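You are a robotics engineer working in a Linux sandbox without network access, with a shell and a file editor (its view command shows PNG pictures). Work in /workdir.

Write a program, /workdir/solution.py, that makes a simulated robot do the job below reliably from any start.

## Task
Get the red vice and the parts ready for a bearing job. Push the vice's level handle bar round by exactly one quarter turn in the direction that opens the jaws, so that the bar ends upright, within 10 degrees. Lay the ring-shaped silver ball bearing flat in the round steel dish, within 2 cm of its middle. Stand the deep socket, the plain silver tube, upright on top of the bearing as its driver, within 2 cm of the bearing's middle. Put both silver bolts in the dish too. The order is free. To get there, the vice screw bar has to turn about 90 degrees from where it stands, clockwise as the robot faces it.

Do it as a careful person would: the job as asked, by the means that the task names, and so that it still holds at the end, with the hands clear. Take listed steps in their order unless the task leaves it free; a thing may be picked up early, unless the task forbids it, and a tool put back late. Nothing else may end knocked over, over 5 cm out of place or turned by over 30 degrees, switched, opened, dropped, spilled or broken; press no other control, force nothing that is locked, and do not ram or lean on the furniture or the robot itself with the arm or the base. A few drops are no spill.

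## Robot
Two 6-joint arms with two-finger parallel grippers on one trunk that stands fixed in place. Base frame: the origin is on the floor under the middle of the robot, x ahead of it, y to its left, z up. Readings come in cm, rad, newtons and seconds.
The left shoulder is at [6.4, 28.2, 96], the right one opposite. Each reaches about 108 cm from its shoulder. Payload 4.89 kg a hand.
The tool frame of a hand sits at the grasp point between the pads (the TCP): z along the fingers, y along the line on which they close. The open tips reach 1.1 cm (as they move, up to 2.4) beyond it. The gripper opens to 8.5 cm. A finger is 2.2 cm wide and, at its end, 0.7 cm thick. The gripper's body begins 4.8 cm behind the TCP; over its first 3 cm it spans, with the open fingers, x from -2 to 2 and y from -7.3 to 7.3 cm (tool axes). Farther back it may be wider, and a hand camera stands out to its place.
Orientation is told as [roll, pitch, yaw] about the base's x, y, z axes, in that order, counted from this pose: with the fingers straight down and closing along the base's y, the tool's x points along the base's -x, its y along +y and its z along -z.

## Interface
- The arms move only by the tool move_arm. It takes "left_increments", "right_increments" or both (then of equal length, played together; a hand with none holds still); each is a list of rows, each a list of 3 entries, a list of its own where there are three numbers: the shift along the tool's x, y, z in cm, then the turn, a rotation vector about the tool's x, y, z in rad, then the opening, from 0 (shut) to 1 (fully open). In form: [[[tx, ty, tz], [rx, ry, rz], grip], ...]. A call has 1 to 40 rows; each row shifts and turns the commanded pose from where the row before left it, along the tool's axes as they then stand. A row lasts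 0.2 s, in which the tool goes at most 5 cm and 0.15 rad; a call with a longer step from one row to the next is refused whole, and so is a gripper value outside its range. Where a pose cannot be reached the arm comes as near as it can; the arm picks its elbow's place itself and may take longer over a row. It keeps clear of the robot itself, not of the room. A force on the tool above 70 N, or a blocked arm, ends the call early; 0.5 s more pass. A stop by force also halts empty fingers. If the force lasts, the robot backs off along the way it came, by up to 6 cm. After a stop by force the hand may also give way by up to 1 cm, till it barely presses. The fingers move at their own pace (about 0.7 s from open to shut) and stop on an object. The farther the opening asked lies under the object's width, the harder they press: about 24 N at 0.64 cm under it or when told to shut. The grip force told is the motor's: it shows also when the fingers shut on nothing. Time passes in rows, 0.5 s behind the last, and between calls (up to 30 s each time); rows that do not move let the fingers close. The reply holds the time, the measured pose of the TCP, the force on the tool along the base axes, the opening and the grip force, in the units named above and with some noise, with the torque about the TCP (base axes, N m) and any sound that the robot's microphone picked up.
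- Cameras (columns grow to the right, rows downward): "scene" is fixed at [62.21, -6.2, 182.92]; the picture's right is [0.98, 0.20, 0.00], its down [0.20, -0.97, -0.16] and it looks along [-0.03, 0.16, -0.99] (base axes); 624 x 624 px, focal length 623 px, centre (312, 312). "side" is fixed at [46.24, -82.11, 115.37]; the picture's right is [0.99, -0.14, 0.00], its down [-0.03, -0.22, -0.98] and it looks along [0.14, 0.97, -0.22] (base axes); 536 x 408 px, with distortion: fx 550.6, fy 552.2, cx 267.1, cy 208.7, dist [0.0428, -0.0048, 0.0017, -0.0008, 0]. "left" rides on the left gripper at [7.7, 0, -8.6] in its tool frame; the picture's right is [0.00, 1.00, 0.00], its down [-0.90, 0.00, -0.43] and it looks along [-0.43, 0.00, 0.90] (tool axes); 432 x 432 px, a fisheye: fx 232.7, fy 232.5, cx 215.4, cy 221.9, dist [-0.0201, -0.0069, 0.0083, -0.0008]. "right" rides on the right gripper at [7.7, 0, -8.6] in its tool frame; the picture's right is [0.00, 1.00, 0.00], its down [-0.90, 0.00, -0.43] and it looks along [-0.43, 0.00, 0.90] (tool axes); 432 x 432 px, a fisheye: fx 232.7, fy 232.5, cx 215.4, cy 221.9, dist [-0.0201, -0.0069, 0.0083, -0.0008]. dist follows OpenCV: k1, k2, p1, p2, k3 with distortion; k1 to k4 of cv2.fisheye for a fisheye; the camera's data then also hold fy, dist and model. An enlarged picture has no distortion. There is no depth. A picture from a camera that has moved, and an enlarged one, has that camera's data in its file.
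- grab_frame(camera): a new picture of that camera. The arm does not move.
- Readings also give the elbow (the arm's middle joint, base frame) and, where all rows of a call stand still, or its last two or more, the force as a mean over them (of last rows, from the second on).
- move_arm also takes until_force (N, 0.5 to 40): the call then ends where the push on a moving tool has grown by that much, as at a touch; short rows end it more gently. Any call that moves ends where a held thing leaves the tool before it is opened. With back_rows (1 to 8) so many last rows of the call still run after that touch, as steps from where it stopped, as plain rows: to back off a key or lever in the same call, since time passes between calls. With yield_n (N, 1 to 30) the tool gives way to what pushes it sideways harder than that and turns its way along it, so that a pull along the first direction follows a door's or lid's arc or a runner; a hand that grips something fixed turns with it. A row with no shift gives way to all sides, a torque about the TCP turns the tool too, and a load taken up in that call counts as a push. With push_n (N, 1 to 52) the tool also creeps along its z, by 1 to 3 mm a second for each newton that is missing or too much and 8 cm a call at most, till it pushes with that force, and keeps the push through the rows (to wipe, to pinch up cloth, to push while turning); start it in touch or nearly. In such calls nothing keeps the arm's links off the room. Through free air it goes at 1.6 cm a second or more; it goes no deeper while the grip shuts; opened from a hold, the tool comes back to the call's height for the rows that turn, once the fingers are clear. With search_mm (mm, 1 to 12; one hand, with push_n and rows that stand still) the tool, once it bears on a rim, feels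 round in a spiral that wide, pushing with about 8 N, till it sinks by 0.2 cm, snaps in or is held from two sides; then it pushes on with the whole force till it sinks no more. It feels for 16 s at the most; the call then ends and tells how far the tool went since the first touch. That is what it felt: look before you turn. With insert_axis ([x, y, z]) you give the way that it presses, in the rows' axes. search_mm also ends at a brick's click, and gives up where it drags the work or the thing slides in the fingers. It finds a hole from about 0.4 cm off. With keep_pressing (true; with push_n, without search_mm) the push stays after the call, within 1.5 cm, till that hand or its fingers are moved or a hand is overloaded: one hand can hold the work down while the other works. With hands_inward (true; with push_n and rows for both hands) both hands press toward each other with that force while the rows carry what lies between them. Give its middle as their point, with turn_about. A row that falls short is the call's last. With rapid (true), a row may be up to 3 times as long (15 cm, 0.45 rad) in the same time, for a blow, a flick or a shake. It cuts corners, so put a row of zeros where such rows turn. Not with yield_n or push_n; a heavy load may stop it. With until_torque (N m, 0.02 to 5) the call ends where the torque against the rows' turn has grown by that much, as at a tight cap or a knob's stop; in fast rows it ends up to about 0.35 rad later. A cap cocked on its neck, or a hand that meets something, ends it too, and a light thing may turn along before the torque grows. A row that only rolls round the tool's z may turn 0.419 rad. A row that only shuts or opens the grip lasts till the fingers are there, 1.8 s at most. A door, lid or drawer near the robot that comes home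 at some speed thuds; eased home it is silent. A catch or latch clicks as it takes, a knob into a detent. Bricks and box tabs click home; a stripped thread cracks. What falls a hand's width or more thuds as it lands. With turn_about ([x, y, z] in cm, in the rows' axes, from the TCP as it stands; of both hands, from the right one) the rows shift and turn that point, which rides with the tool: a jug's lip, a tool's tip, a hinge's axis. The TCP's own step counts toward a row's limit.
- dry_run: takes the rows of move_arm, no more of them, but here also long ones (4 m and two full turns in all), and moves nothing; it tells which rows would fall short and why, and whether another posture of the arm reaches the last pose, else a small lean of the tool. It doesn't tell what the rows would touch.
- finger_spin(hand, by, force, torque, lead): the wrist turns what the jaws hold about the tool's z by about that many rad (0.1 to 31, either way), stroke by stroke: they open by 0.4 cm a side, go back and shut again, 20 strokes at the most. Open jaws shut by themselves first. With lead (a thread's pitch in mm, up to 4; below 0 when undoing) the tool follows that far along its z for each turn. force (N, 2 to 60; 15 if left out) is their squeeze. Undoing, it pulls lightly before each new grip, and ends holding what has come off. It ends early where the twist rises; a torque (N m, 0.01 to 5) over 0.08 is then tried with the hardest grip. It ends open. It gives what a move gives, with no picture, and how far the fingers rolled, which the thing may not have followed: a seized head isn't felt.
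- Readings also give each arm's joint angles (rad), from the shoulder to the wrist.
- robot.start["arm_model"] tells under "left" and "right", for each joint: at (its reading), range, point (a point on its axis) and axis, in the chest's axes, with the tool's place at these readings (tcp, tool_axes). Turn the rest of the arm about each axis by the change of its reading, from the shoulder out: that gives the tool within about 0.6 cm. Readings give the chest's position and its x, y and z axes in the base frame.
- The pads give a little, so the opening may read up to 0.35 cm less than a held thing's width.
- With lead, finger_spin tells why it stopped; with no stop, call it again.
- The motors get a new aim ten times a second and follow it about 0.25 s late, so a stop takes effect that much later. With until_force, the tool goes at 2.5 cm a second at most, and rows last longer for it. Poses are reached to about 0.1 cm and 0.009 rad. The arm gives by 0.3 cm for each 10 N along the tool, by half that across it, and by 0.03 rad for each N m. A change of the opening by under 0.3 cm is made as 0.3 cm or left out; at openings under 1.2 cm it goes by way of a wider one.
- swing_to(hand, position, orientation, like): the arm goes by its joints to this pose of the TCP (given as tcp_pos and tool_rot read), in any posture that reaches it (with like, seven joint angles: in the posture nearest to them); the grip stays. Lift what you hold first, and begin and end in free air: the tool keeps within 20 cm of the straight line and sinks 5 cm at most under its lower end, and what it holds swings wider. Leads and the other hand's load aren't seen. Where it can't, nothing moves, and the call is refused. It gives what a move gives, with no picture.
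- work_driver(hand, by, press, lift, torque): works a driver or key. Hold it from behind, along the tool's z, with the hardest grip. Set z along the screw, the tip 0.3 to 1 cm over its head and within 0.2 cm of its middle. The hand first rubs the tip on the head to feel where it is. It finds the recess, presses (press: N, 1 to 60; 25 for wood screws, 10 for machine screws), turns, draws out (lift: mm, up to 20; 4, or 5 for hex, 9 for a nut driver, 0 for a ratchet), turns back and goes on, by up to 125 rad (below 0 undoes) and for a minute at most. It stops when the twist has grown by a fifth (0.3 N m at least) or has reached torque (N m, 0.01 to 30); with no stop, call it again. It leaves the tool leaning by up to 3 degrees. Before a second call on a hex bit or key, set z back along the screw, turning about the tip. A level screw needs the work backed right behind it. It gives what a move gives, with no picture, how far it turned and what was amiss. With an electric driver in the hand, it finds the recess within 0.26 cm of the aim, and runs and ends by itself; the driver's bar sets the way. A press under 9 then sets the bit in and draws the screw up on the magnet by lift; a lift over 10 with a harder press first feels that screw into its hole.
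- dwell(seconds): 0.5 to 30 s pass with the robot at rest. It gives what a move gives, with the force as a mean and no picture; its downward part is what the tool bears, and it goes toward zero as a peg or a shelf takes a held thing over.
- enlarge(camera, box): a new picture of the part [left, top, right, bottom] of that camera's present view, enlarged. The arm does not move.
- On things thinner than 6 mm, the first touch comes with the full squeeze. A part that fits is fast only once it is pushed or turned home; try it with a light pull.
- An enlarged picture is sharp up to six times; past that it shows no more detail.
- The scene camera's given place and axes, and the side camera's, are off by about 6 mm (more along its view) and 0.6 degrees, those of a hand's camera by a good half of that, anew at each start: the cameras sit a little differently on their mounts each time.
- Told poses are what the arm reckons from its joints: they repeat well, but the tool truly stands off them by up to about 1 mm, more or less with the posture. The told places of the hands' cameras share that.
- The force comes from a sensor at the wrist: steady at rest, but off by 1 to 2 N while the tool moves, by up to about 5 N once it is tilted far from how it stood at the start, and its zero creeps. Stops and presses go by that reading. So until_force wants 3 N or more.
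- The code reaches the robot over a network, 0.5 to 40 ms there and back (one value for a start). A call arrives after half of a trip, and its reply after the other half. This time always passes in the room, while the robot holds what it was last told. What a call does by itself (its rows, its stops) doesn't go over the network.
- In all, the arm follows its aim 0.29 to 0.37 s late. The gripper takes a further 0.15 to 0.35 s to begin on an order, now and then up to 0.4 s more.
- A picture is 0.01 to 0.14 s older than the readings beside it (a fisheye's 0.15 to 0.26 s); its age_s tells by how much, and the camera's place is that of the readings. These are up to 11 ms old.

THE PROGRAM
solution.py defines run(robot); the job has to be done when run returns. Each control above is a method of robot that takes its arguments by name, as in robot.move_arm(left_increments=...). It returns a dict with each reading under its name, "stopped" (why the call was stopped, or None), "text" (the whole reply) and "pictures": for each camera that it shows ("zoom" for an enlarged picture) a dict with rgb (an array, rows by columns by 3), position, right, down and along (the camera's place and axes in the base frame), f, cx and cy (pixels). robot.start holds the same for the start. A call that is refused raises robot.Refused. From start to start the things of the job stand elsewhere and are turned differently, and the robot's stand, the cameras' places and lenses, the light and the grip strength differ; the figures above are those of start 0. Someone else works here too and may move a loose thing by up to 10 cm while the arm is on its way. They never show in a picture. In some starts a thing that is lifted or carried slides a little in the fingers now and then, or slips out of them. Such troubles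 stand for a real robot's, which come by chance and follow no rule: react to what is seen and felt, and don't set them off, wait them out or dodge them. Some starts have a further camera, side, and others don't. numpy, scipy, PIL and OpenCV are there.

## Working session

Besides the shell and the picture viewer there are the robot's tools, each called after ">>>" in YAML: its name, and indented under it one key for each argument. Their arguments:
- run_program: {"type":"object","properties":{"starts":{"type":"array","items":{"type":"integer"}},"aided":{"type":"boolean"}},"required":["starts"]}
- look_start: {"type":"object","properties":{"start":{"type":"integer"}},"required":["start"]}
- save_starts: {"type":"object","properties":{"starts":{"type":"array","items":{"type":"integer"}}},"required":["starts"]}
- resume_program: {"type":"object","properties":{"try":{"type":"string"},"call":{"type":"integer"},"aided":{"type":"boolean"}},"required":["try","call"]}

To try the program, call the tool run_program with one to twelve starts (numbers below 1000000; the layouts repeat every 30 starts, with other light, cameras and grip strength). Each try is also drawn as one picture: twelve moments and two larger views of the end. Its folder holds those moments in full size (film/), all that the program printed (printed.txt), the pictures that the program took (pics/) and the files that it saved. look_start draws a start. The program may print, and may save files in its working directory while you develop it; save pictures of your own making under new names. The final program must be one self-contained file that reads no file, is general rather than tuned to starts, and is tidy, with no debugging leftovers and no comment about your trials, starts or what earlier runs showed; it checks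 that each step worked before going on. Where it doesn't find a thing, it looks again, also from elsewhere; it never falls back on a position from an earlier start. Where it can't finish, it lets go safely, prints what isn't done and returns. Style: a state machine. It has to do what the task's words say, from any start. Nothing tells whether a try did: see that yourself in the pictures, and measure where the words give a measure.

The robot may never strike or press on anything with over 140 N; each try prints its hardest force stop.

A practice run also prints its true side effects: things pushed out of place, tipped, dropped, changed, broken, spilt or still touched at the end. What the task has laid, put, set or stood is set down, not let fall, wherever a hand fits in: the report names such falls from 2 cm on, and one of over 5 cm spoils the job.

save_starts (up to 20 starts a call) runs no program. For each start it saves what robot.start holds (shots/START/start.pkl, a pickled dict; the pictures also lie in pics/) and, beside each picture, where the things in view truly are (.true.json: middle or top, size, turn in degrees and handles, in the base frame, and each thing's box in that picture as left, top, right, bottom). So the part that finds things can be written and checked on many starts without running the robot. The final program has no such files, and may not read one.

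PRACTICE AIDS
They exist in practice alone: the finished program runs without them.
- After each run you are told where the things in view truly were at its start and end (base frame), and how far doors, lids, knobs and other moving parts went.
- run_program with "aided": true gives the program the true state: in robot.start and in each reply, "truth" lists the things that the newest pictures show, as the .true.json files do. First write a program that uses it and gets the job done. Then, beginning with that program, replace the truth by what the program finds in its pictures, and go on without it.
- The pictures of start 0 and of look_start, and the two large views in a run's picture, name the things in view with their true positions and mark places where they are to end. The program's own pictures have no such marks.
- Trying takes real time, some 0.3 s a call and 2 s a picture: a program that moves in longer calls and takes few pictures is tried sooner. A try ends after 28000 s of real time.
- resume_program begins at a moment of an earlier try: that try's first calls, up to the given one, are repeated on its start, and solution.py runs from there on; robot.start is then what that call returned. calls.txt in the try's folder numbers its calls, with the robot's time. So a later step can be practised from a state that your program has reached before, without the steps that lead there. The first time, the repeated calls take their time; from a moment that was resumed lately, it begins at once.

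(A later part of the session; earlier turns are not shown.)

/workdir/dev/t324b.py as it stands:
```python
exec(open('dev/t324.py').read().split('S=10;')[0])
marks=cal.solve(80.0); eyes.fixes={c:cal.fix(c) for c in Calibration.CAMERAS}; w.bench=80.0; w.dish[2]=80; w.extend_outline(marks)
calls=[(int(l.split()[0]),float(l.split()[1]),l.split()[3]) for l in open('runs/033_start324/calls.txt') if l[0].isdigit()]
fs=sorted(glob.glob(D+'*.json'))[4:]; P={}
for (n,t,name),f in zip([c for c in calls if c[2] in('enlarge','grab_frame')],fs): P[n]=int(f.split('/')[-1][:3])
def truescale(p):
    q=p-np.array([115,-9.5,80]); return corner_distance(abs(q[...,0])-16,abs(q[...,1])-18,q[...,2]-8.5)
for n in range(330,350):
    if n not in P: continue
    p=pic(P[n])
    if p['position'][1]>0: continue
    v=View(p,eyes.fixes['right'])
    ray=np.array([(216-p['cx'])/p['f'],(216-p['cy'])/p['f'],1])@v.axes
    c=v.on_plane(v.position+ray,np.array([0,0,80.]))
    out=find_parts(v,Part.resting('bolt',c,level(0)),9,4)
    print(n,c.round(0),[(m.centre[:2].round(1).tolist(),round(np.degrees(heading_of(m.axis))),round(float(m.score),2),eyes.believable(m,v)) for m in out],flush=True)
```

```bash
cd /workdir && sed -i "s/^eyes.mistakes=.*/eyes.mistakes=[Part.resting('bolt',np.array([x,y,80]),level(0)) for x,y in [(96.4,-14.5),(108.3,11.1)]]/" dev/t324c.py && python dev/t324c.py 254 350 | cut -c1-260; python dev/t324c.py 512 603 | cut -c1-260
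```

```text
80.2703696009107 5061
scene [ 27.  -1. 188.] 20 [('bolt', [93.6, 30.7, 82.2], 147, 0.46), ('bearing', [84.4, -1.3, 80.6], 0, 0.75), ('socket', [61.9, -19.3, 83.0], 0, 0.76)]
left [ 76.  30. 104.] 8 [('bolt', [93.6, 30.7, 82.2], 147, 0.46), ('bearing', [84.4, -1.3, 80.6], 0, 0.75), ('socket', [61.9, -19.3, 83.0], 0, 0.76)]
left [ 56.  27. 119.] 11 [('bolt', [93.6, 30.7, 82.2], 147, 0.46), ('bearing', [84.4, -1.3, 80.6], 0, 0.75), ('socket', [61.9, -19.3, 83.0], 0, 0.76)]
left [ 76.  24. 119.] 15 [('bolt', [93.6, 30.7, 82.2], 147, 0.46), ('bearing', [84.4, -1.3, 80.6], 0, 0.75), ('socket', [61.9, -19.3, 83.0], 0, 0.76)]
left [ 74.   2. 116.] 12 [('bolt', [93.6, 30.7, 82.2], 147, 0.46), ('bearing', [84.4, -1.3, 80.6], 0, 0.75), ('socket', [61.9, -19.3, 83.0], 0, 0.76)]
left [ 60.  43. 122.] 9 [('bolt', [93.6, 30.7, 82.2], 147, 0.46), ('bearing', [84.4, -1.3, 80.6], 0, 0.75), ('socket', [61.9, -19.3, 83.0], 0, 0.76)]
right [ 56. -25. 119.] 9 [('bolt', [93.6, 30.7, 82.2], 147, 0.46), ('bearing', [84.4, -1.3, 80.6], 0, 0.75), ('socket', [61.9, -19.3, 83.0], 0, 0.76)]
80.2703696009107 5061
scene [ 27.  -1. 188.] 19 [('bearing', [91.9, 27.8, 82.0], 0, 0.78), ('bolt', [93.6, 30.7, 82.2], 147, 0.48), ('socket', [61.9, -19.3, 83.0], 0, 0.76)]
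left [ 76.  31. 104.] 8 [('bearing', [91.9, 27.8, 82.0], 0, 0.78), ('bolt', [93.6, 30.7, 82.2], 147, 0.48), ('socket', [61.9, -19.3, 83.0], 0, 0.76)]
left [ 56.  27. 119.] 10 [('bearing', [91.9, 27.8, 82.0], 0, 0.78), ('bolt', [93.6, 30.7, 82.2], 147, 0.48), ('socket', [61.9, -19.3, 83.0], 0, 0.76)]
left [ 76.  24. 119.] 14 [('bearing', [91.9, 27.8, 82.0], 0, 0.78), ('bolt', [93.6, 30.7, 82.2], 147, 0.48), ('socket', [61.9, -19.3, 83.0], 0, 0.76)]
left [ 74.   2. 116.] 11 [('bearing', [91.9, 27.8, 82.0], 0, 0.78), ('bolt', [93.6, 30.7, 82.2], 147, 0.48), ('socket', [61.9, -19.3, 83.0], 0, 0.76)]
left [ 59.  43. 122.] 9 [('bearing', [91.9, 27.8, 82.0], 0, 0.78), ('bolt', [93.6, 30.7, 82.2], 147, 0.48), ('socket', [61.9, -19.3, 83.0], 0, 0.76)]
right [ 55. -25. 119.] 8 [('bearing', [91.9, 27.8, 82.0], 0, 0.78), ('bolt', [93.6, 30.7, 82.2], 147, 0.48), ('socket', [61.9, -19.3, 83.0], 0, 0.76)]
```

```bash
cd /workdir; ls; wc -l src/*.py solution.py; cat src/*.py | diff - solution.py && echo same; cat src/00_head.py src/30_world.py
```

```text
dev
pics
runs
shots
solution.py
src
start0
   110 src/00_head.py
   123 src/10_camera.py
   396 src/30_world.py
   340 src/40_plan.py
   379 src/50_eyes.py
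   499 src/60_job.py
  1847 solution.py
  3694 total
same
"""Get the vice and the parts ready for a bearing job.

A state machine (class Job) finds the vice, calibrates the cameras on the bench's grain behind it,
pushes the vice's bar round and then moves one part at a time, looking at the whole bench again
after each, until the pictures show the job done.

Units are cm, rad and N. A pose is [x, y, z, roll, pitch, yaw] of a TCP in the base frame.
"""
from collections import Counter
from dataclasses import dataclass, field, replace
from enum import Enum, auto
from functools import lru_cache
from itertools import product

import cv2
import numpy as np
from scipy import ndimage
from scipy.optimize import least_squares
from scipy.spatial import KDTree
from scipy.spatial.transform import Rotation

# Sizes of the things of the job.
BEARING_RADIUS, BEARING_HEIGHT = 2.0, 1.2
SOCKET_RADIUS, SOCKET_LENGTH = 1.25, 6.0
BOLT_LENGTH, SHANK_RADIUS, HEAD_RADIUS, HEAD_LENGTH, BOLT_AXIS_HEIGHT = 5.8, 0.5, 0.98, 0.7, 0.85
DISH_RADIUS, DISH_HEIGHT, DISH_FOOT_RADIUS, DISH_FLOOR_RADIUS, DISH_FLOOR_HEIGHT = 7.6, 4.2, 6.9, 6.3, 1.4
BAR_HALF_LENGTH, BAR_RADIUS, BAR_HEIGHT, HUB_RADIUS = 7.6, 0.45, 4.6, 1.3
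# The vice as blocks from the middle of its bar: (from, to) along the screw, half width, top above the bench.
VICE_BLOCKS = [(6.5, 19.3, 7.6, 1.6), (15.0, 17.6, 7.3, 2.4), (10.0, 19.8, 4.1, 7.4), (4.4, 10.0, 7.4, 11.7),
               (1.7, 12.5, 4.1, 11.7), (-1.4, 1.7, 1.4, 13.0)]
# Bands across the vice: (from, to) along the screw, height above the bench, and whether they are red.
VICE_PAINT = [(-4.0, 0.0, 1.6, False), (4.6, 5.8, 11.7, True), (6.6, 7.8, 11.7, False), (8.6, 9.8, 11.7, True),
              (14.0, 18.0, 1.6, True)]
CLUTTER_HEIGHTS = (9.5, 14.5)  # least and most that is assumed of other small things
GRINDER_HEIGHT, TALLEST = 22.5, 43.0  # of the green grinder, and of any other bulky thing, such as the scale
USUAL_BENCH = 80.0  # height that is assumed until it has been measured
WANTED = {"bolt": 2, "bearing": 1, "socket": 1}

FULL_OPENING = 8.5
WIDEST_ANGLE = 1.05  # off its axis that a camera is used
UP = np.array([0.0, 0.0, 1.0])


# ---------------------------------------------------------------------------------------------
# Geometry

def axes_of(poses):
    """The tool's x, y and z axes (columns) at one pose or many."""
    angles = np.asarray(poses, float)[..., 3:]
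    return Rotation.from_euler("xyz", angles).as_matrix() @ np.diag([-1.0, 1.0, -1.0])


def level(heading):
    """The level unit vector(s) with this heading."""
    return np.stack([np.cos(heading), np.sin(heading), np.zeros_like(heading, float)], -1)


def heading_of(vector):
    return np.arctan2(vector[..., 1], vector[..., 0])


def wrapped(angle):
    return (angle + np.pi) % (2 * np.pi) - np.pi


def apart(a, b):
    """Distance in the plane of the bench."""
    return np.linalg.norm(np.asarray(a)[..., :2] - np.asarray(b)[..., :2], axis=-1)


def moved(pose, shift):
    return np.asarray(pose, float) + np.r_[shift, 0, 0, 0]


def combinations(*choices):
    """Every combination of the choices, as one array for each."""
    return np.array(list(product(*choices)), float).T


def unit(vector):
    return vector / (np.linalg.norm(vector) + 1e-9)


def ring(centre, axis, radius, towards=None, spread=np.pi):
    """A circle as rows [point, tangent], or its arc that spreads so far to either side of a direction."""
    first = np.linalg.svd(axis[None])[2][1] if towards is None else unit(towards - (towards @ axis) * axis)
    second = np.cross(axis, first)
    turn = np.linspace(-spread, spread, 4 + int(20 * spread * radius))[:, None]
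    return np.c_[centre + radius * (np.cos(turn) * first + np.sin(turn) * second),
                 np.cos(turn) * second - np.sin(turn) * first]


def line(start, end):
    """A straight line as rows [point, tangent]."""
    points = np.linspace(start, end, 2 + int(10 * np.linalg.norm(end - start)))
    return np.c_[points, np.tile(unit(end - start), (len(points), 1))]


def flanks(start, end, radius, eye):
    """The two straight edges of a cylinder's outline."""
    side = radius * unit(np.cross(end - start, eye - start))
    return np.r_[line(start + side, end + side), line(start - side, end - side)]


def rims(start, end, radius, eye):
    """What the eye sees of the circles at a cylinder's ends."""
    axis = unit(end - start)
    spreads = [np.pi if facing > 0 else np.pi / 2 for facing in ((start - eye) @ axis, (eye - end) @ axis)]
    return np.concatenate([ring(centre, axis, radius, eye - centre, spread)
                           for centre, spread in zip((start, end), spreads)])


# ---------------------------------------------------------------------------------------------
# What stands on the bench

def corner_distance(*excess):
    """Signed distance to a solid, from how far a point is outside it along each of its axes."""
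    outside = np.sqrt(sum(np.maximum(e, 0) ** 2 for e in excess))
    return outside + np.minimum(np.maximum.reduce(excess), 0)


@dataclass(eq=False)
class Part:
    """A loose part. Its axis points up if it stands, to the head if it is a bolt, and to the lower end if it leans."""
    kind: str
    centre: np.ndarray
    axis: np.ndarray
    score: float = 1.0
    covered: bool = False  # a bearing with the socket on it
    mouth_seen: bool = False  # a fallen socket whose axis is known to point to its open end
    lacks: str = ""  # what the light doesn't bring out on a bolt: its "thread" or its "sheen"

    @classmethod
    def resting(cls, kind, place, axis=UP):
        part = cls(kind, place, axis)
        return replace(part, centre=place + part.rest_height * UP)

    @property
    def lying(self):
        return bool(abs(self.axis[2]) < 0.7)

    @property
    def fallen(self):
        return self.kind == "socket" and self.lying

    @property
    def leaning(self):
        return self.lying and bool(abs(self.axis[2]) > 0.3)

    @property
    def looks(self):
        return "fallen" if self.fallen else self.kind

    @property
    def width(self):
        return 2 * {"bearing": BEARING_RADIUS, "socket": SOCKET_RADIUS, "bolt": SHANK_RADIUS}[self.kind]

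    @property
    def length(self):
        return {"bearing": BEARING_HEIGHT, "socket": SOCKET_LENGTH, "bolt": BOLT_LENGTH}[self.kind]

    @property
    def rest_height(self):
        """Height of its middle above what it rests on."""
        if self.kind == "bolt":
            return BOLT_AXIS_HEIGHT
        return (self.length * abs(self.axis[2]) + self.width * np.hypot(*self.axis[:2])) / 2

    def same_as(self, other):
        return self.looks == other.looks and apart(self.centre, other.centre) < 1.2

    def turned(self, angle):
        return replace(self, axis=Rotation.from_euler("z", angle).apply(self.axis))

    def cylinders(self):
        """Its shape: (middle along the axis, half length, radius) of each cylinder."""
        head = (BOLT_LENGTH - HEAD_LENGTH) / 2, HEAD_LENGTH / 2, HEAD_RADIUS
        return [(0, self.length / 2, self.width / 2)] + [head] * (self.kind == "bolt")

    def distance(self, points):
        offset = points - self.centre
        along = offset @ self.axis
        across = np.sqrt(np.maximum((offset ** 2).sum(-1) - along ** 2, 0))
        return np.minimum.reduce([corner_distance(abs(along - middle) - half, across - radius)
                                  for middle, half, radius in self.cylinders()])

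    def surface(self):
        """Points spread over its surface."""
        first, second = np.linalg.svd(self.axis[None])[2][1:]
        points = []
        for middle, half, radius in self.cylinders():
            along, turn = combinations(np.linspace(middle - half, middle + half, 2 + int(half)),
                                       np.linspace(0, 2 * np.pi, 4 + int(6 * radius), endpoint=False))
            points.append(np.outer(along, self.axis)
                          + radius * (np.outer(np.cos(turn), first) + np.outer(np.sin(turn), second)))
        return self.centre + np.concatenate(points)

    def features(self, eye):
        """What it shows to the eye: groups of sharp edges, and groups of broad bright streaks."""
        axis, half = self.axis, self.length / 2
        start, end = self.centre - half * axis, self.centre + half * axis
        if self.kind == "bearing":
            pairs = [(BEARING_RADIUS, 1.65)] + [(1.25, 0.85)] * (not self.covered)
            return [np.concatenate([ring(end, axis, radius) for radius in pair]) for pair in pairs], []
        if self.kind == "bolt":
            neck = end - HEAD_LENGTH * axis
            crest = ring(start, axis, SHANK_RADIUS, eye - self.centre, 0.8)
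            thread = np.concatenate([crest + np.r_[shift, 0, 0, 0] for shift in np.linspace(0, neck - start, 30)])
            head = np.r_[rims(neck, end, 0.9, eye), flanks(neck, end, 0.9, eye)]
            if self.lacks == "sheen":
                return [*np.array_split(thread, 2), head, head], []
            shank = flanks(start, neck, SHANK_RADIUS, eye) if self.lacks == "thread" else thread
            return [shank, head], np.array_split(line(start, neck), 2)
        if self.lying:
            ends = [ring(centre, axis, SOCKET_RADIUS, eye - centre, 1.3) for centre in (start, end)]
            return ends + np.array_split(flanks(start, end, SOCKET_RADIUS, eye), 2), []
        return [ring(end, axis, SOCKET_RADIUS), ring(end, axis, SOCKET_RADIUS - 0.3)], []


@dataclass(eq=False)
class Dish:
    centre: np.ndarray  # of its foot
    score: float = 1.0
    rim_only: bool = False

    def features(self, _eye):
        rim = ring(self.centre + DISH_HEIGHT * UP, UP, DISH_RADIUS - 0.05)
        floor = ring(self.centre + (DISH_FLOOR_HEIGHT - 0.15) * UP, UP, DISH_FLOOR_RADIUS + 0.15)
        return np.array_split(rim, 3) if self.rim_only else [rim, floor], []


@dataclass(eq=False)
class Vice:
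    centre: np.ndarray  # of the bar
    heading: float  # of the screw, away from the robot
    angle: float = 0.0  # of the bar, clockwise from level
    score: float = 1.0

    @property
    def axes(self):
        """The directions along the screw, to the left of it and up."""
        return np.array([level(self.heading), level(self.heading + np.pi / 2), UP])

    def local(self, points):
        """Coordinates along the screw and to the left of it, and the height above the bench."""
        return np.moveaxis((points - self.centre) @ self.axes.T + BAR_HEIGHT * UP, -1, 0)

    def point(self, along, left, height=0.0):
        return self.centre + np.array([along, left, height - BAR_HEIGHT]) @ self.axes

    def distance(self, points):
        along, left, height = self.local(points)
        return np.minimum.reduce([
            corner_distance(abs(along - (near + far) / 2) - (far - near) / 2, abs(left) - half, height - top)
            for near, far, half, top in VICE_BLOCKS])

    def bar_point(self, angle, left, up=0.0):
        """A point that turns with the bar: left and up from the hub while the bar is level."""
        across = left * np.cos(angle) - up * np.sin(angle)
        height = left * np.sin(angle) + up * np.cos(angle)
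        return self.centre + np.stack([across, height], -1) @ self.axes[1:]

    def features(self, eye):
        screw = HUB_RADIUS * level(self.heading)
        hub = self.centre - screw, self.centre + screw, HUB_RADIUS, eye
        rods = [flanks(*self.bar_point(self.angle, side * np.array([1.8, BAR_HALF_LENGTH - 0.8])), BAR_RADIUS, eye)
                for side in (-1, 1)]
        ends = self.bar_point(self.angle, BAR_HALF_LENGTH * np.array([-1, 1]))
        knobs = [ring(end, unit(eye - end), 0.6) for end in ends]
        return rods + [np.concatenate([flanks(*hub), rims(*hub), *knobs])], []


@dataclass(eq=False)
class Clutter:
    """Distances to everything else that stands tall on the bench, on a 1 cm grid."""
    corner: np.ndarray
    axes: np.ndarray
    distances: np.ndarray

    def distance(self, points):
        cells = (points - self.corner) @ self.axes.T
        within = ndimage.map_coordinates(self.distances, np.moveaxis(cells, -1, 0), order=1, mode="nearest")
        outside = np.maximum(-cells, cells - self.distances.shape + 1)
        return corner_distance(within, *np.moveaxis(outside, -1, 0))


@dataclass(eq=False)
class World:
    """What is known of the bench and the things on it."""
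    bench: float = USUAL_BENCH  # height of its top
    outline: np.ndarray = field(default_factory=lambda: np.zeros((0, 2)))  # polygon within which it is known to be
    vice: Vice = None
    clutter: Clutter = None
    dish: np.ndarray = None  # the middle of its foot
    parts: list = field(default_factory=list)

    def of_kind(self, kind):
        return [part for part in self.parts if part.kind == kind]

    def first(self, kind):
        return next(iter(self.of_kind(kind)), None)

    def missing(self):
        return [kind for kind, count in WANTED.items() if len(self.of_kind(kind)) < count]

    def in_dish(self, point):
        return self.dish is not None and apart(point, self.dish) < DISH_FLOOR_RADIUS

    def ground(self, point):
        """The place on the bench, or on the dish's floor, under a point."""
        return np.r_[point[:2], self.bench + DISH_FLOOR_HEIGHT * self.in_dish(point)]

    def move_dish(self, dish):
        """Put the dish at a new place, with what is in it. Returns the shift."""
        shift = dish - self.dish
        for part in self.parts:
            part.centre = part.centre + shift * self.in_dish(part.centre)
        self.dish = dish
        return shift

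    def extend_outline(self, points):
        self.outline = cv2.convexHull(np.float32(np.r_[self.outline, points[:, :2]]))[:, 0]

    def inside_edge(self, point):
        return cv2.pointPolygonTest(self.outline, (float(point[0]), float(point[1])), True)

    def dish_distance(self, points):
        radius, height = apart(points, self.dish), points[..., 2] - self.bench
        slope = np.arctan2(DISH_RADIUS - 0.2 - DISH_FLOOR_RADIUS, DISH_HEIGHT - DISH_FLOOR_HEIGHT)
        inner = (DISH_FLOOR_RADIUS - radius) * np.cos(slope) + (height - DISH_FLOOR_HEIGHT) * np.sin(slope)
        outer = radius - np.interp(height, [DISH_FLOOR_HEIGHT / 2, DISH_HEIGHT - 1], [DISH_FOOT_RADIUS, DISH_RADIUS])
        return np.maximum(inner, corner_distance(outer, height - DISH_HEIGHT))

    def distance(self, points):
        """Distance to the nearest thing on the bench. Each counts as solid down to the bench."""
        gaps = np.full(points.shape[:-1], 50.0)
        for thing in [self.vice, self.clutter] + self.parts:
            if thing is not None:
                gaps = np.minimum(gaps, thing.distance(points))
        return gaps if self.dish is None else np.minimum(gaps, self.dish_distance(points))


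# ---------------------------------------------------------------------------------------------
# The gripper and the arms

def tip_reach(opening):
    """How far the fingertips stand beyond the TCP."""
    return np.sqrt(5.75 ** 2 - (opening / 2 - 0.55) ** 2) - 3.3


def tip_drop(axes, opening):
    """How far the lowest corner of the fingertips hangs under the point midway between them."""
    return 1.1 * abs(axes[..., 2, 0]) + (opening / 2 + 0.7) * abs(axes[..., 2, 1])


@lru_cache
def gripper_shape(opening):
    """Balls [x, y, z, radius] in the tool frame that cover the gripper; on the fingers they are points."""
    half, tip = opening / 2, tip_reach(opening)
    knuckle, elbow = (half + 3.2, tip - 4.1, 1.4), (6.7, -6.0 - 0.3 * opening, 1.4)
    outlines = [  # corners (y, z, half width in x), spacing, points across, radius
        ([(half, tip, 1.1), (half + 0.7, tip, 1.1), (half + 1.25, tip - 0.75, 1.1), knuckle], 0.5, 5, 0.0),
        ([(half, tip - 0.9, 1.1), (half, tip - 3.5, 1.1)], 1.0, 2, 0.0),
        ([(half + 0.6, tip - 4.0, 1.5), (1.3, -7.4, 1.5)], 1.2, 2, 0.6),
        ([knuckle, elbow], 1.0, 3, 0.2)]
    balls = []
    for corners, spacing, across, radius in outlines:
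        for a, b in zip(corners, corners[1:]):
            for y, z, x in np.linspace(a, b, 2 + int(np.linalg.norm(np.subtract(a, b)) / spacing)):
                balls += [(share * x, side * y, z, radius) for share in np.linspace(-1, 1, across) for side in (-1, 1)]
    balls += [(x, y, -5.4, 0.8) for x in (-1.2, 1.2) for y in (-1.5, 0, 1.5)]  # palm
    balls += [(3.2 * np.cos(a), 3.2 * np.sin(a), -9.9, 1.0) for a in np.arange(12) * np.pi / 6]  # body
    balls += [(0, 0, z, 4.5) for z in (-13, -16, -19)]
    balls += [(-4.5, y, z, 1.2) for y in (-1.7, 0, 1.7) for z in (-8.3, -10.5)]  # connector box
    balls += [(8.2, 0, -9.6, 2.4), (5.3, 0, -11.4, 1.3)]  # camera
    return np.unique(np.round(balls, 3), axis=0)


def path(stations, step):
    """Poses through the stations, a row apart."""
    poses = [stations[0]]
    for station in stations[1:]:
        change = station - poses[-1]
        count = max(1.0, np.linalg.norm(change[:3]) / step, abs(change[3:]).sum() / 0.13)
        poses += list(np.linspace(poses[-1], station, int(np.ceil(count)) + 1)[1:])
    return np.array(poses)


class Link:
    """The robot and its latest readings."""

    def __init__(self, robot):
        self.robot, self.reading = robot, robot.start

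    def move(self, **arguments):
        self.reading = self.robot.move_arm(**arguments)
        return self.reading["stopped"]


class Arm:
    UPPER, FORE, OFFSET, WRIST, HAND = 42.5, 39.2, 13.3, 10.0, 24.2  # link lengths
    LINK_RADIUS, FORE_BULK = 5.0, 1.6  # of the balls that cover the links, and what the forearm needs more underneath
    STRETCH = 81.4  # farthest from shoulder to wrist with the elbow still a little bent

    def __init__(self, link, name):
        self.link, self.name, self.side = link, name, 1 if name == "left" else -1
        start = link.robot.start
        self.base = np.add(start["chest position"], start["arm_model"][name]["point"][0])
        self.park, self.grip = self.overhead(), 1.0

    def overhead(self, swing=0.0, out=44.0):
        """A pose above everything on the bench: so far out from the arm's base, swung so far to its own side."""
        heading = self.side * swing
        return np.r_[(self.base + out * level(heading))[:2], USUAL_BENCH + TALLEST + 3, 0, 0, heading]

    @property
    def width(self):
        return self.link.reading[self.name + "_width"]

    @property
    def pose(self):
        """The measured pose, its yaw counted through the turn of the last joint."""
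        reading = self.link.reading
        pose = np.r_[reading[self.name + "_tcp_pos"], reading[self.name + "_tool_rot"]]
        joints = reading[self.name + "_joint angles"]
        yaw = self.side * (joints[6] - joints[0])
        pose[5] = yaw + wrapped(pose[5] - yaw)
        return pose

    @property
    def parked(self):
        return np.allclose(self.pose, self.park, atol=0.5)

    def unwound(self, poses):
        """The poses with each yaw counted within half a turn of the arm's own heading."""
        poses = np.array(poses, float)
        ahead = heading_of(poses[..., :3] - self.base) + 0.15 * self.side
        poses[..., 5] = ahead + wrapped(poses[..., 5] - ahead)
        return poses

    def posture(self, poses, spare=0.0):
        """For each pose: whether the arm reaches it with so much to spare, and balls that cover its links there."""
        axes = axes_of(poses)
        tool = axes[:, :, 2]
        outer = poses[:, :3] - self.HAND * tool
        heading = heading_of(outer - self.base) + self.side * np.arcsin(
            np.minimum(self.OFFSET / apart(outer, self.base), 1))
        ahead, normal = level(heading), level(heading + np.pi / 2)
        link = np.cross(tool, normal)
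        link /= np.linalg.norm(link, axis=1, keepdims=True)
        inner = outer - self.WRIST * link
        end = inner + self.side * self.OFFSET * normal
        out, up = ((end - self.base) * ahead).sum(1), end[:, 2] - self.base[2]
        stretch = np.hypot(out, up)
        rise = np.arctan2(up, out) + np.arccos(np.clip(
            (stretch ** 2 + self.UPPER ** 2 - self.FORE ** 2) / (2 * stretch * self.UPPER), -1, 1))
        elbow = self.base + self.UPPER * (np.cos(rise)[:, None] * ahead + np.sin(rise)[:, None] * UP)
        twist = np.arctan2((link * axes[:, :, 1]).sum(1), -(link * axes[:, :, 0]).sum(1))
        reached = ((stretch < self.STRETCH - spare) & (stretch > 25) & (self.side * outer[:, 1] > -24)
                   & (abs(twist) < 2.8) & (abs(poses[:, 5] - heading) < 2.9))
        balls = [outer, outer + 4 * tool, (outer + inner) / 2, inner, inner - 2.5 * link, (inner + end) / 2,
                 end + 2.5 * self.side * normal]
        balls += [end + share * (elbow - end) - self.FORE_BULK * UP for share in np.linspace(0, 1, 11)]
        inward = -self.side * self.OFFSET * normal
        balls += [elbow + share * inward - self.FORE_BULK * UP for share in (0.5, 1, 1.3)]
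        balls += [elbow + inward + share * (self.base - elbow) for share in (0.2, 0.4, 0.6)]
        return reached, np.stack(balls, 1)

    def clearance(self, world, poses, opening, load=None):
        """Least gap between the things on the bench and the arm, its gripper and the load (points in
        the tool frame) at each pose; minus infinity where the arm doesn't reach."""
        reached, links = self.posture(poses)
        result = np.full(len(poses), -np.inf)
        shape = gripper_shape(opening)
        if load is not None:
            shape = np.r_[shape, np.c_[load, np.zeros(len(load))]]
        radii = np.r_[shape[:, 3], np.full(links.shape[1], self.LINK_RADIUS)]
        for batch in np.array_split(np.flatnonzero(reached), 1 + reached.sum() // 200):
            if len(batch):
                hand = poses[batch, None, :3] + shape[:, :3] @ axes_of(poses[batch]).transpose(0, 2, 1)
                points = np.concatenate([hand, links[batch]], 1)
                gaps = world.distance(points)
                gaps = np.where(radii > 0, np.minimum(gaps, points[..., 2] - world.bench), gaps)
                result[batch] = (gaps - radii).min(1)
        return result

    def move(self, *goals, step=4.0, touch=None):
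        """Go through the goals and come to rest. With touch (N), stop where the tool meets that force.
        Returns why the move stopped early, or None."""
        poses = path([self.pose, *goals], step)
        axes = axes_of(poses)
        rows = [[(axes[i].T @ (poses[i + 1, :3] - poses[i, :3])).tolist(),
                 Rotation.from_matrix(axes[i].T @ axes[i + 1]).as_rotvec().tolist(), self.grip]
                for i in range(len(poses) - 1)]
        rows += [[[0, 0, 0], [0, 0, 0], self.grip]] * 2
        options = {"until_force": touch} if touch else {}
        for first in range(0, len(rows), 40):
            stopped = self.link.move(**{self.name + "_increments": rows[first:first + 40]}, **options)
            if stopped:
                return stopped
        short = abs(self.pose - poses[-1])
        return "fell short" if short[:3].max() > 0.7 or short[3:].max() > 0.08 else None

    def open_to(self, opening):
        self.grip = min(1.0, opening / FULL_OPENING)
        self.link.move(**{self.name + "_increments": [[[0, 0, 0], [0, 0, 0], self.grip]] * 4})
```

```bash
cd /workdir; cat src/50_eyes.py
```

```text
# ---------------------------------------------------------------------------------------------
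# Finding things in pictures

LEAST_SCORE = {"bolt": 0.28, "bearing": 0.33, "socket": 0.45, "fallen": 0.38}  # of a match that may be the part
SURE_SCORE = {"bolt": 0.42, "bearing": 0.45, "socket": 0.62, "fallen": 1.0}  # of a match that ends the search for it
PARTS_AREA = (24, -16), (20, 28)  # where loose parts are sought first: middle from the vice, half sides
UPSET_IN_DISH = [("bearing", 0.3)] + [("socket", np.pi / 2 + lean) for lean in (0, 0.25, 0.5)]  # kind, its tilt


def direction_field(image, bright_only):
    """The direction in which the picture's lines run, its angle doubled so that opposite directions are
    alike: a vector of length 1 on a clear line, and 0 where there is none."""
    xx, yy, xy = (cv2.Sobel(image, -1, *order).reshape(*image.shape[:2], -1) for order in ((2, 0), (0, 2), (1, 1)))
    bend = np.minimum(xx + yy, 0) if bright_only else xx + yy
    direction = cv2.GaussianBlur(np.stack([(yy - xx) * bend, -2 * xy * bend], -1).sum(2), (0, 0), 1.3)
    strength = cv2.GaussianBlur((xx * xx + yy * yy + 2 * xy * xy).sum(2), (0, 0), 1.3)
    return direction / (strength[..., None] + 0.1)


def search(view, guesses, half, count=1, fine=False, plane=np.eye(3)):
    """The best matches of a thing's features with the picture, within half (cm) of where the guesses put it.
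    The guesses differ in how the thing is turned. It is moved along the first two axes of the plane."""
    features = [guess.features(view.position) for guess in guesses]
    centre, normal = guesses[0].centre, plane[2]
    origin = centre + normal * np.median((features[0][0][0][:, :3] - centre) @ normal)
    scale = 2 * int(np.clip(0.6 * view.sharpness(origin), 3, 10))
    cells = scale if fine else scale // 2

    def thrown(points):
        return (view.on_plane(points, origin, normal) - origin) @ plane[:2].T

    def kernel(group):
        places = thrown(group[:, :3])
        x, y = (thrown(group[:, :3] + 0.01 * group[:, 3:]) - places).T
        lengths = np.hypot(x, y) + 1e-9
        weights = np.zeros((2 * size + 1, 2 * size + 1, 2), np.float32)
        index = np.clip(np.round(places[:, ::-1] * cells).astype(int) + size, 0, 2 * size)
        np.add.at(weights, tuple(index.T), (np.array([x * x - y * y, 2 * x * y]) / lengths / lengths.sum()).T)
        return weights

    reach = max(abs(thrown(group[:, :3])).max() for edges, _ in features for group in edges)
    size, half = int(min(reach, 15) * cells) + 1, int(np.ceil(half * cells))
    grid = grid_round(origin, (size + half) / cells, scale, plane)
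    image = np.log(view.colours(grid, scale) + 15)
    sheen = 10 * cv2.GaussianBlur(image[..., 2], (0, 0), scale / 4)
    maps = [direction_field(image, False), direction_field(sheen, True)]
    maps = [lines * view.shows(grid)[..., None] for lines in maps]
    if not fine:
        maps = [cv2.pyrDown(lines) for lines in maps]
    scores = []
    for kinds in features:
        matches = [cv2.matchTemplate(lines, kernel(group), cv2.TM_CCORR)
                   for lines, groups in zip(maps, kinds) for group in groups]
        scores.append(np.maximum(matches, 0).prod(0) ** (1 / len(matches)))
    best, turn = np.max(scores, 0), np.argmax(scores, 0)
    peaks = np.argwhere(best == ndimage.maximum_filter(best, 2 * cells + 1))
    peaks = peaks[np.argsort(-best[tuple(peaks.T)])[:count]]
    return [replace(guesses[turn[row, column]], score=best[row, column],
                    centre=centre + np.array([column - half, row - half]) @ plane[:2] / cells) for row, column in peaks]


def is_sure(part):
    return part.score > SURE_SCORE[part.looks]


def best_matches(view, guess, angles, half, count, least):
    """Matches within half (cm) of the guess, turned by these angles (degrees), that score more than the least."""
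    def turned(part, turns):
        return [part.turned(turn) for turn in np.radians(turns)] if part.axis[:2].any() else [part]

    rough = [] if view is None else search(view, turned(guess, angles), half, count)
    found = [search(view, turned(part, range(-6, 7, 3)), 0.6, fine=True)[0] for part in rough if part.score > least / 2]
    return sorted((part for part in found if part.score > least), key=lambda part: -part.score)


def find_parts(view, guess, half, count=1):
    """Parts like the guess, turned any way, that the view shows within half (cm) of it; the best first."""
    return best_matches(view, guess, range(0, 360, 10), half, count, LEAST_SCORE[guess.looks])


def find_again(view, part, half):
    """A part that is expected to lie within half (cm) much as it did, or None. For that a faint match will do,
    or a bolt that matches well but for its thread or its sheen."""
    angles, least = range(-20, 21, 10), LEAST_SCORE[part.looks]
    found = best_matches(view, part, angles, half, 1, 0.6 * least)
    for lacks in ("thread", "sheen") * (part.kind == "bolt"):
        found += [replace(match, score=0.75 * match.score, lacks="")
                  for match in best_matches(view, replace(part, lacks=lacks), angles, half, 1, least)]
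    return max(found, key=lambda match: match.score, default=None)


def best_view(looks, point):
    """Of the looks (view, place, half side), the view that has the point best in its middle; None if none has it."""
    views = [(apart(place, point) / half, view) for view, place, half in looks if view.shows(point)]
    return min(views, key=lambda entry: entry[0])[1] if views else None


def line_of_sight(view, point):
    return point + np.outer(np.arange(25), unit(view.position - point))


def with_mouth(view, socket):
    """The fallen socket with its axis to its open end, from whether the end towards the camera is dark."""
    near = socket.axis * np.sign(socket.axis @ (view.position - socket.centre))
    face = grid_round(socket.centre + SOCKET_LENGTH / 2 * near, 0.5, 10, np.array([np.cross(UP, near), UP]))
    dark = np.median(view.colours(face, 10)) < 0.55 * np.median(view.colours(grid_round(socket.centre, 5, 4), 4))
    return replace(socket, axis=near if dark else -near, mouth_seen=True)


def colour_masks(view, marks):
    """Where a view shows wood, red paint and green paint, judged against its colour at marks on the bench."""
    image = np.log(cv2.GaussianBlur(view.rgb.astype(np.float32), (0, 0), 1) + 4)
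    tint = image[..., :2] - image[..., 1:]
    columns, rows = np.round(view.pixels(marks[view.shows(marks)])).astype(int).T
    tint -= np.median(tint[rows, columns], 0)
    brown = (tint[..., 0] > -0.13) & (tint[..., 0] < 0.35) & (tint[..., 1] > -0.15)
    green = ndimage.binary_dilation(ndimage.binary_opening(tint[..., 0] < -0.25), iterations=2)
    return {"wood": ndimage.binary_opening(brown, np.ones((3, 3))), "red": tint[..., 0] > 0.5,
            "green": ndimage.binary_fill_holes(green)}


def painted_vice(view, bench):
    """The vice, roughly, by its red body and the bare faces of its jaws; its bar is not on the far side."""
    scale = 2
    grid, patch = grid_round(np.array([60, 0, bench]), (50, 90), scale), grid_round(np.zeros(3), 13, scale)
    red, margin, best = colour_masks(view, grid)["red"], len(patch) // 2, []
    maps = [view.shows(grid + height * UP, red == painted).astype(np.float32) for *_, height, painted in VICE_PAINT]
    for heading in np.radians(np.arange(-100, 101, 5)):
        vice = Vice(BAR_HEIGHT * UP - 7 * level(heading), heading)
        along, left, _ = vice.local(patch)
        bands = [np.float32((along > near) & (along < far) & (abs(left) < 7)) for near, far, *_ in VICE_PAINT]
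        scores = np.prod([cv2.matchTemplate(shown, band / band.sum(), cv2.TM_CCORR)
                          for shown, band in zip(maps, bands)], 0)
        place = grid[margin:, margin:][np.unravel_index(scores.argmax(), scores.shape)]
        best.append(replace(vice, centre=place + vice.centre, score=scores.max()))
    return max(best, key=lambda vice: vice.score)


def map_clutter(world, views, marks):
    """Whatever else stands on the bench, from wide views (the scene camera's first) and the marks in its grain."""
    axes = world.vice.axes
    corner = ((marks @ axes.T).min(0) + [-3, 1, 0]) @ axes
    cells = corner + np.moveaxis(np.indices((80, 105, int(GRINDER_HEIGHT) + 2)), 0, -1) @ axes
    height = cells[..., 2] - world.bench
    views = [(view, colour_masks(view, marks)) for view in views if view.shows(marks).sum() > 20]
    wood, green = (np.array([2 * view.shows(cells, masks[colour]) - 1 * view.shows(cells) for view, masks in views])
                   for colour in ("wood", "green"))  # 1 where a view shows that colour, -1 where another
    known = (world.vice.distance(cells) < 2) | (apart(cells, world.dish) < DISH_RADIUS + 1.5)
    accounted_for = (KDTree(marks).query(cells[:, :, 0])[0] < 3.5) | known[:, :, 0]
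    # A small thing is where no grain was seen, and hides the wood from most views.
    low = (height < CLUTTER_HEIGHTS[1]) & ((wood < 0).sum(0) > np.maximum(1, 3 * (wood > 0).sum(0)))
    low &= (wood[0, ..., :1] <= 0) | (wood[..., :1].sum(0) <= 0)  # not where its foot is seen bare
    grinder = (height < GRINDER_HEIGHT) & (green > 0).any(0) & (green >= 0).all(0)
    solid = (low | grinder) & ~known & (ndimage.distance_transform_edt(accounted_for) < 4.5)[..., None]
    solid = ndimage.binary_opening(solid, np.ones((2, 4, 3)))
    labels, _ = ndimage.label(solid)
    solid &= (np.bincount(labels.ravel())[labels] > 80) & np.isin(labels, labels[height < CLUTTER_HEIGHTS[0]])
    solid |= solid.any(2, keepdims=True) & (height < CLUTTER_HEIGHTS[0])
    solid = np.maximum.accumulate(solid[..., ::-1], 2)[..., ::-1]
    # Any wide thing, other than the largest green one, may carry something tall.
    labels, _ = ndimage.label((grinder & solid)[..., :int(CLUTTER_HEIGHTS[0])].any(2))
    low_and_wide = labels == 1 + np.bincount(labels.ravel(), minlength=2)[1:].argmax()
    doubtful = ndimage.maximum_filter(solid.any(2), 13) & ~ndimage.maximum_filter(low_and_wide, 17) & ~accounted_for
    bulky = ndimage.maximum_filter(ndimage.minimum_filter(doubtful, 21, mode="constant"), 25)
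    solid = np.pad(solid, [(0, 0), (0, 0), (0, int(TALLEST) + 1 - solid.shape[2])])
    solid[bulky, int(CLUTTER_HEIGHTS[1]):] = True
    return Clutter(corner, axes, ndimage.distance_transform_edt(~solid) - 0.5)


class Eyes:
    """The cameras, and the search for the things of the job."""
    TILE = 8.5  # half the side of a square of the bench that one enlarged picture covers
    FARTHEST = 108  # ahead of the robot that an arm can still pick things up

    def __init__(self, robot, arms, world):
        self.robot, self.arms, self.world = robot, {arm.name: arm for arm in arms}, world
        self.fixes = dict.fromkeys(Calibration.CAMERAS, np.zeros(6))
        self.blind = {"scene": None} | {name: self.gripper_mask(name) for name in self.arms}
        self.mistakes = []  # parts that a closer look did not bear out
        self.overviews = []  # (view, place, half side) of the scene camera's latest search for parts

    def start_pose(self, name):
        return np.r_[self.robot.start[name + "_tcp_pos"], self.robot.start[name + "_tool_rot"]]

    def gripper_mask(self, name):
        """The pixels of a hand's camera that its open gripper covers."""
        view, pose, shape = View(self.robot.start["pictures"][name]), self.start_pose(name), gripper_shape(FULL_OPENING)
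        mask = np.zeros(view.usable.shape, np.uint8)
        for point, radius in zip(pose[:3] + shape[:, :3] @ axes_of(pose).T, shape[:, 3]):
            if view.shows(point):
                pixel = np.round(view.pixels(point)).astype(int).tolist()
                cv2.circle(mask, pixel, int((radius + 0.6) * view.sharpness(point)), 1, -1)
        return mask > 0

    def view_of(self, camera, picture):
        """The view in one of the camera's whole pictures."""
        return View(picture, self.fixes[camera], self.blind[camera])

    def grab(self, camera):
        return self.robot.grab_frame(camera=camera)["pictures"][camera]

    def outlook(self, camera):
        """The camera's place and axes as they are now, without a new picture."""
        picture = dict(self.robot.start["pictures"][camera])
        if camera in self.arms:
            then, now = self.start_pose(camera), self.arms[camera].pose
            turn = axes_of(now) @ axes_of(then).T
            picture["position"] = now[:3] + turn @ (picture["position"] - then[:3])
            picture |= {axis: turn @ picture[axis] for axis in ("right", "down", "along")}
        return self.view_of(camera, picture)

    def zoom(self, camera, centre, radius, normal=UP):
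        """An enlarged view of a disc, or None if the camera doesn't see it."""
        view = self.outlook(camera)
        pixels = view.pixels(ring(centre, normal, radius)[:, :3])
        pixels = np.clip(pixels[pixels[:, 0] > -1e4], 0, view.usable.shape[::-1]).astype(int)
        if not len(pixels) or np.ptp(pixels, axis=0).min() < 20:
            return None
        box = [*pixels.min(0).tolist(), *pixels.max(0).tolist()]
        return View(self.robot.enlarge(camera=camera, box=box)["pictures"]["zoom"], self.fixes[camera])

    def faces(self, camera, point):
        """Whether the camera looks down on a point steeply enough to make out things there."""
        view = self.outlook(camera)
        return unit(view.position - point)[2] > 0.65 and view.shows(grid_round(point, 5, 0.4)).mean() > 0.3

    def find_vice(self, camera):
        """The vice by its paint and then, more exactly, by its level bar; or None."""
        vice = painted_vice(self.view_of(camera, self.grab(camera)), self.world.bench)
        view = self.zoom(camera, vice.centre, 12) if vice.score > 0.35 else None
        if view is None:
            return None
        for turns, half, fine in ((np.arange(-9, 10, 3), 2.5, False), (np.arange(-2, 3), 0.5, True)):
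            guesses = [replace(vice, heading=vice.heading + turn) for turn in np.radians(turns)]
            vice = search(view, guesses, half, fine=fine)[0]
        return vice if vice.score > 0.3 else None

    def bar_seen(self, camera):
        """The vice with its bar at the angle that a camera in front of it shows, or None."""
        vice = self.world.vice
        plane = vice.axes[[1, 2, 0]]
        view = self.zoom(camera, vice.centre, 9.5, plane[2])
        if view is None:
            return None
        guesses = [replace(vice, angle=angle) for angle in np.radians(np.arange(-30, 150, 4))]
        vice = search(view, guesses, 1.5, plane=plane)[0]
        guesses = [replace(vice, angle=vice.angle + turn) for turn in np.radians(np.arange(-3, 4))]
        vice = search(view, guesses, 0.5, fine=True, plane=plane)[0]
        return vice if vice.score > 0.25 else None

    def dish_near(self, view, place, half, least):
        if view is None:
            return None
        dish = search(view, [Dish(np.r_[place[:2], self.world.bench])], half)[0]
        dish = search(view, [dish], 0.6, fine=True)[0]
        return dish.centre if dish.score > least else None

    def dish_candidates(self, camera):
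        """Places worth a closer look for the dish: where it was last, then rings in a whole picture."""
        if self.world.dish is not None:
            yield self.world.dish
        view = self.view_of(camera, self.grab(camera))
        low, high = self.world.outline.min(0), self.world.outline.max(0)
        guess = Dish(np.r_[(low + high) / 2, self.world.bench], rim_only=True)
        yield from (dish.centre for dish in search(view, [guess], (high - low).max() / 2, 5))

    def find_dish(self, camera):
        for place in self.dish_candidates(camera):
            dish = self.dish_near(self.zoom(camera, place + 2 * UP, 10.5), place, 2, 0.4)
            if dish is not None:
                return dish
        return None

    def tiles(self):
        """The middles of squares that cover the bench as far as the arms reach, from the vice's right outwards."""
        world = self.world
        low, high = world.outline.min(0) - 2, np.minimum(world.outline.max(0) + 2, [self.FARTHEST, np.inf])
        counts = np.ceil((high - low) / (2 * self.TILE)).astype(int)
        spans = [np.linspace(a + self.TILE, b - self.TILE, count) for a, b, count in zip(low, high, counts)]
        tiles = [tile for tile in combinations(*spans, [world.bench]).T if world.inside_edge(tile) > -self.TILE
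                 and any(apart(tile, arm.base) < self.FARTHEST for arm in self.arms.values())]
        return sorted(tiles, key=lambda tile: apart(tile, world.vice.point(*PARTS_AREA[0])))

    def hidden_by(self, arm, pose, points):
        """The share of the points that the arm, at this pose, hides from the scene camera."""
        eye = self.outlook("scene").position
        balls = np.r_[arm.posture(pose[None])[1][0], pose[:3] + np.outer([0, 7, 14], UP)]
        rays = np.array([unit(point - eye) for point in points.reshape(-1, 3)])
        return (np.linalg.norm(np.cross(rays[:, None], balls - eye), axis=-1) < 8).any(1).mean()

    def find_missing(self, camera, known):
        """Add missing parts to the world: from the dish, from where they were known and from all over the bench.
        A faint match, or an upset part, counts only if nothing better turns up."""
        world, taken, matches = self.world, [], []
        looks = [(world.ground(world.dish), DISH_FLOOR_RADIUS - 0.5)]
        looks += [(world.ground(part.centre), 5) for part in known if not world.in_dish(part.centre)]
        looks += [(tile, self.TILE + 0.5) for tile in self.tiles()]
        if camera == "scene":
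            self.overviews = taken
        for place, half in looks:
            view = world.missing() and self.faces(camera, place) and self.zoom(camera, place + UP, 1.3 * half + 3)
            if view:
                taken.append((view, place, half))
                for kind, axis in (("bearing", UP), ("socket", UP), ("bolt", level(0))):
                    matches += self.matches(view, Part.resting(kind, place, axis), half)
                    self.adopt([(part, seen_in) for part, seen_in in matches if is_sure(part)])
        for view, place, half in taken:
            for kind, tilt in UPSET_IN_DISH if place[2] > world.bench else [("socket", np.pi / 2)]:
                axis = np.array([np.sin(tilt), 0, np.cos(tilt)])
                matches += self.matches(view, Part.resting(kind, place, axis), half)
        expected = [(part, view) for part, view in matches if any(part.same_as(other) for other in known)]
        self.adopt(expected)
        for bolt in known:
            if bolt.kind == "bolt" and bolt.score and "bolt" in world.missing():
                view = best_view(taken, bolt.centre)
                seen = find_again(view, Part.resting("bolt", world.ground(bolt.centre), bolt.axis), 1.0)
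                self.adopt([(seen, view)] if seen else [])
        # From straight above, the socket on the bearing looks like its inner ring: the next camera has to tell.
        unclear = {part.kind for part, _ in expected if part.kind == "socket" and is_sure(part)}
        self.adopt([(part, view) for part, view in matches if part.kind not in unclear])

    def matches(self, view, guess, half):
        """Matches (part, view) within half (cm) of the guess, if a part of its kind is missing."""
        world = self.world
        in_dish = guess.centre[2] - guess.rest_height > world.bench + DISH_FLOOR_HEIGHT / 2
        found = find_parts(view, guess, half, 4) if guess.kind in world.missing() else []
        return [(part, view) for part in found if world.in_dish(part.centre) == in_dish]

    def adopt(self, matches):
        """Take the best believable matches for the missing parts."""
        world = self.world
        for part, view in sorted(matches, key=lambda match: -match[0].score):
            if part.kind in world.missing() and self.believable(part, view):
                standing_in_dish = part.kind == "socket" and not part.lying and world.in_dish(part.centre)
                world.parts.append(self.on_bearing(part, view) if standing_in_dish else part)

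    def believable(self, part, view):
        """Whether a match is on the bench, and not another thing's edges."""
        world = self.world
        if world.inside_edge(part.centre) < -8 or world.vice.distance(part.centre) < 0:
            return False
        if any(part.same_as(other) for other in self.mistakes):
            return False
        lower_end = part.centre + SOCKET_LENGTH / 2 * part.axis
        if part.fallen and world.in_dish(part.centre) and apart(lower_end, world.dish) > DISH_FLOOR_RADIUS - 0.3:
            return False
        if not part.lying and 0 < apart(part.centre, world.dish) - DISH_FLOOR_RADIUS < 0.6 + part.width / 2:
            return False
        if not is_sure(part):
            sight = line_of_sight(view, part.centre)
            if world.vice.distance(sight).min() < 0.5 or world.clutter.distance(sight).min() < 2 or self.belied(part):
                return False
        if part.kind == "socket" and not part.lying:  # the bearing's inner ring looks like its top
            top = part.centre + SOCKET_LENGTH / 2 * UP
            return all(apart(view.on_plane(top, other.centre + BEARING_HEIGHT / 2 * UP), other.centre) > 0.8
                       for other in world.of_kind("bearing"))
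        for other in world.parts:
            if other.lying and part.lying and abs(other.axis @ part.axis) > 0.9 and other.distance(part.centre) < 0.2:
                return False
        return all(apart(other.centre, part.centre) > 1 for other in world.parts)

    def belied(self, part):
        """Whether the scene camera had a free view of a match's place, and showed no trace of a part there."""
        view = best_view(self.overviews, part.centre)
        return (view is not None and self.world.distance(line_of_sight(view, part.centre)).min() > 1.5
                and not any(self.hidden_by(arm, arm.park, part.centre) for arm in self.arms.values())
                and find_again(view, part, 0.6) is None)

    def on_bearing(self, socket, view):
        """A socket seen standing in the dish, put on top of the bearing if that is under it."""
        world, top = self.world, socket.centre + SOCKET_LENGTH / 2 * UP
        raised = replace(socket, centre=view.on_plane(top, top + BEARING_HEIGHT * UP) - SOCKET_LENGTH / 2 * UP)
        if "bearing" in world.missing():
            guess = replace(Part.resting("bearing", world.ground(raised.centre)), covered=True)
            world.parts += find_parts(view, guess, 1.8)
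        bearing = world.first("bearing")
        return raised if bearing and apart(bearing.centre, raised.centre) < BEARING_RADIUS + 0.3 else socket
```

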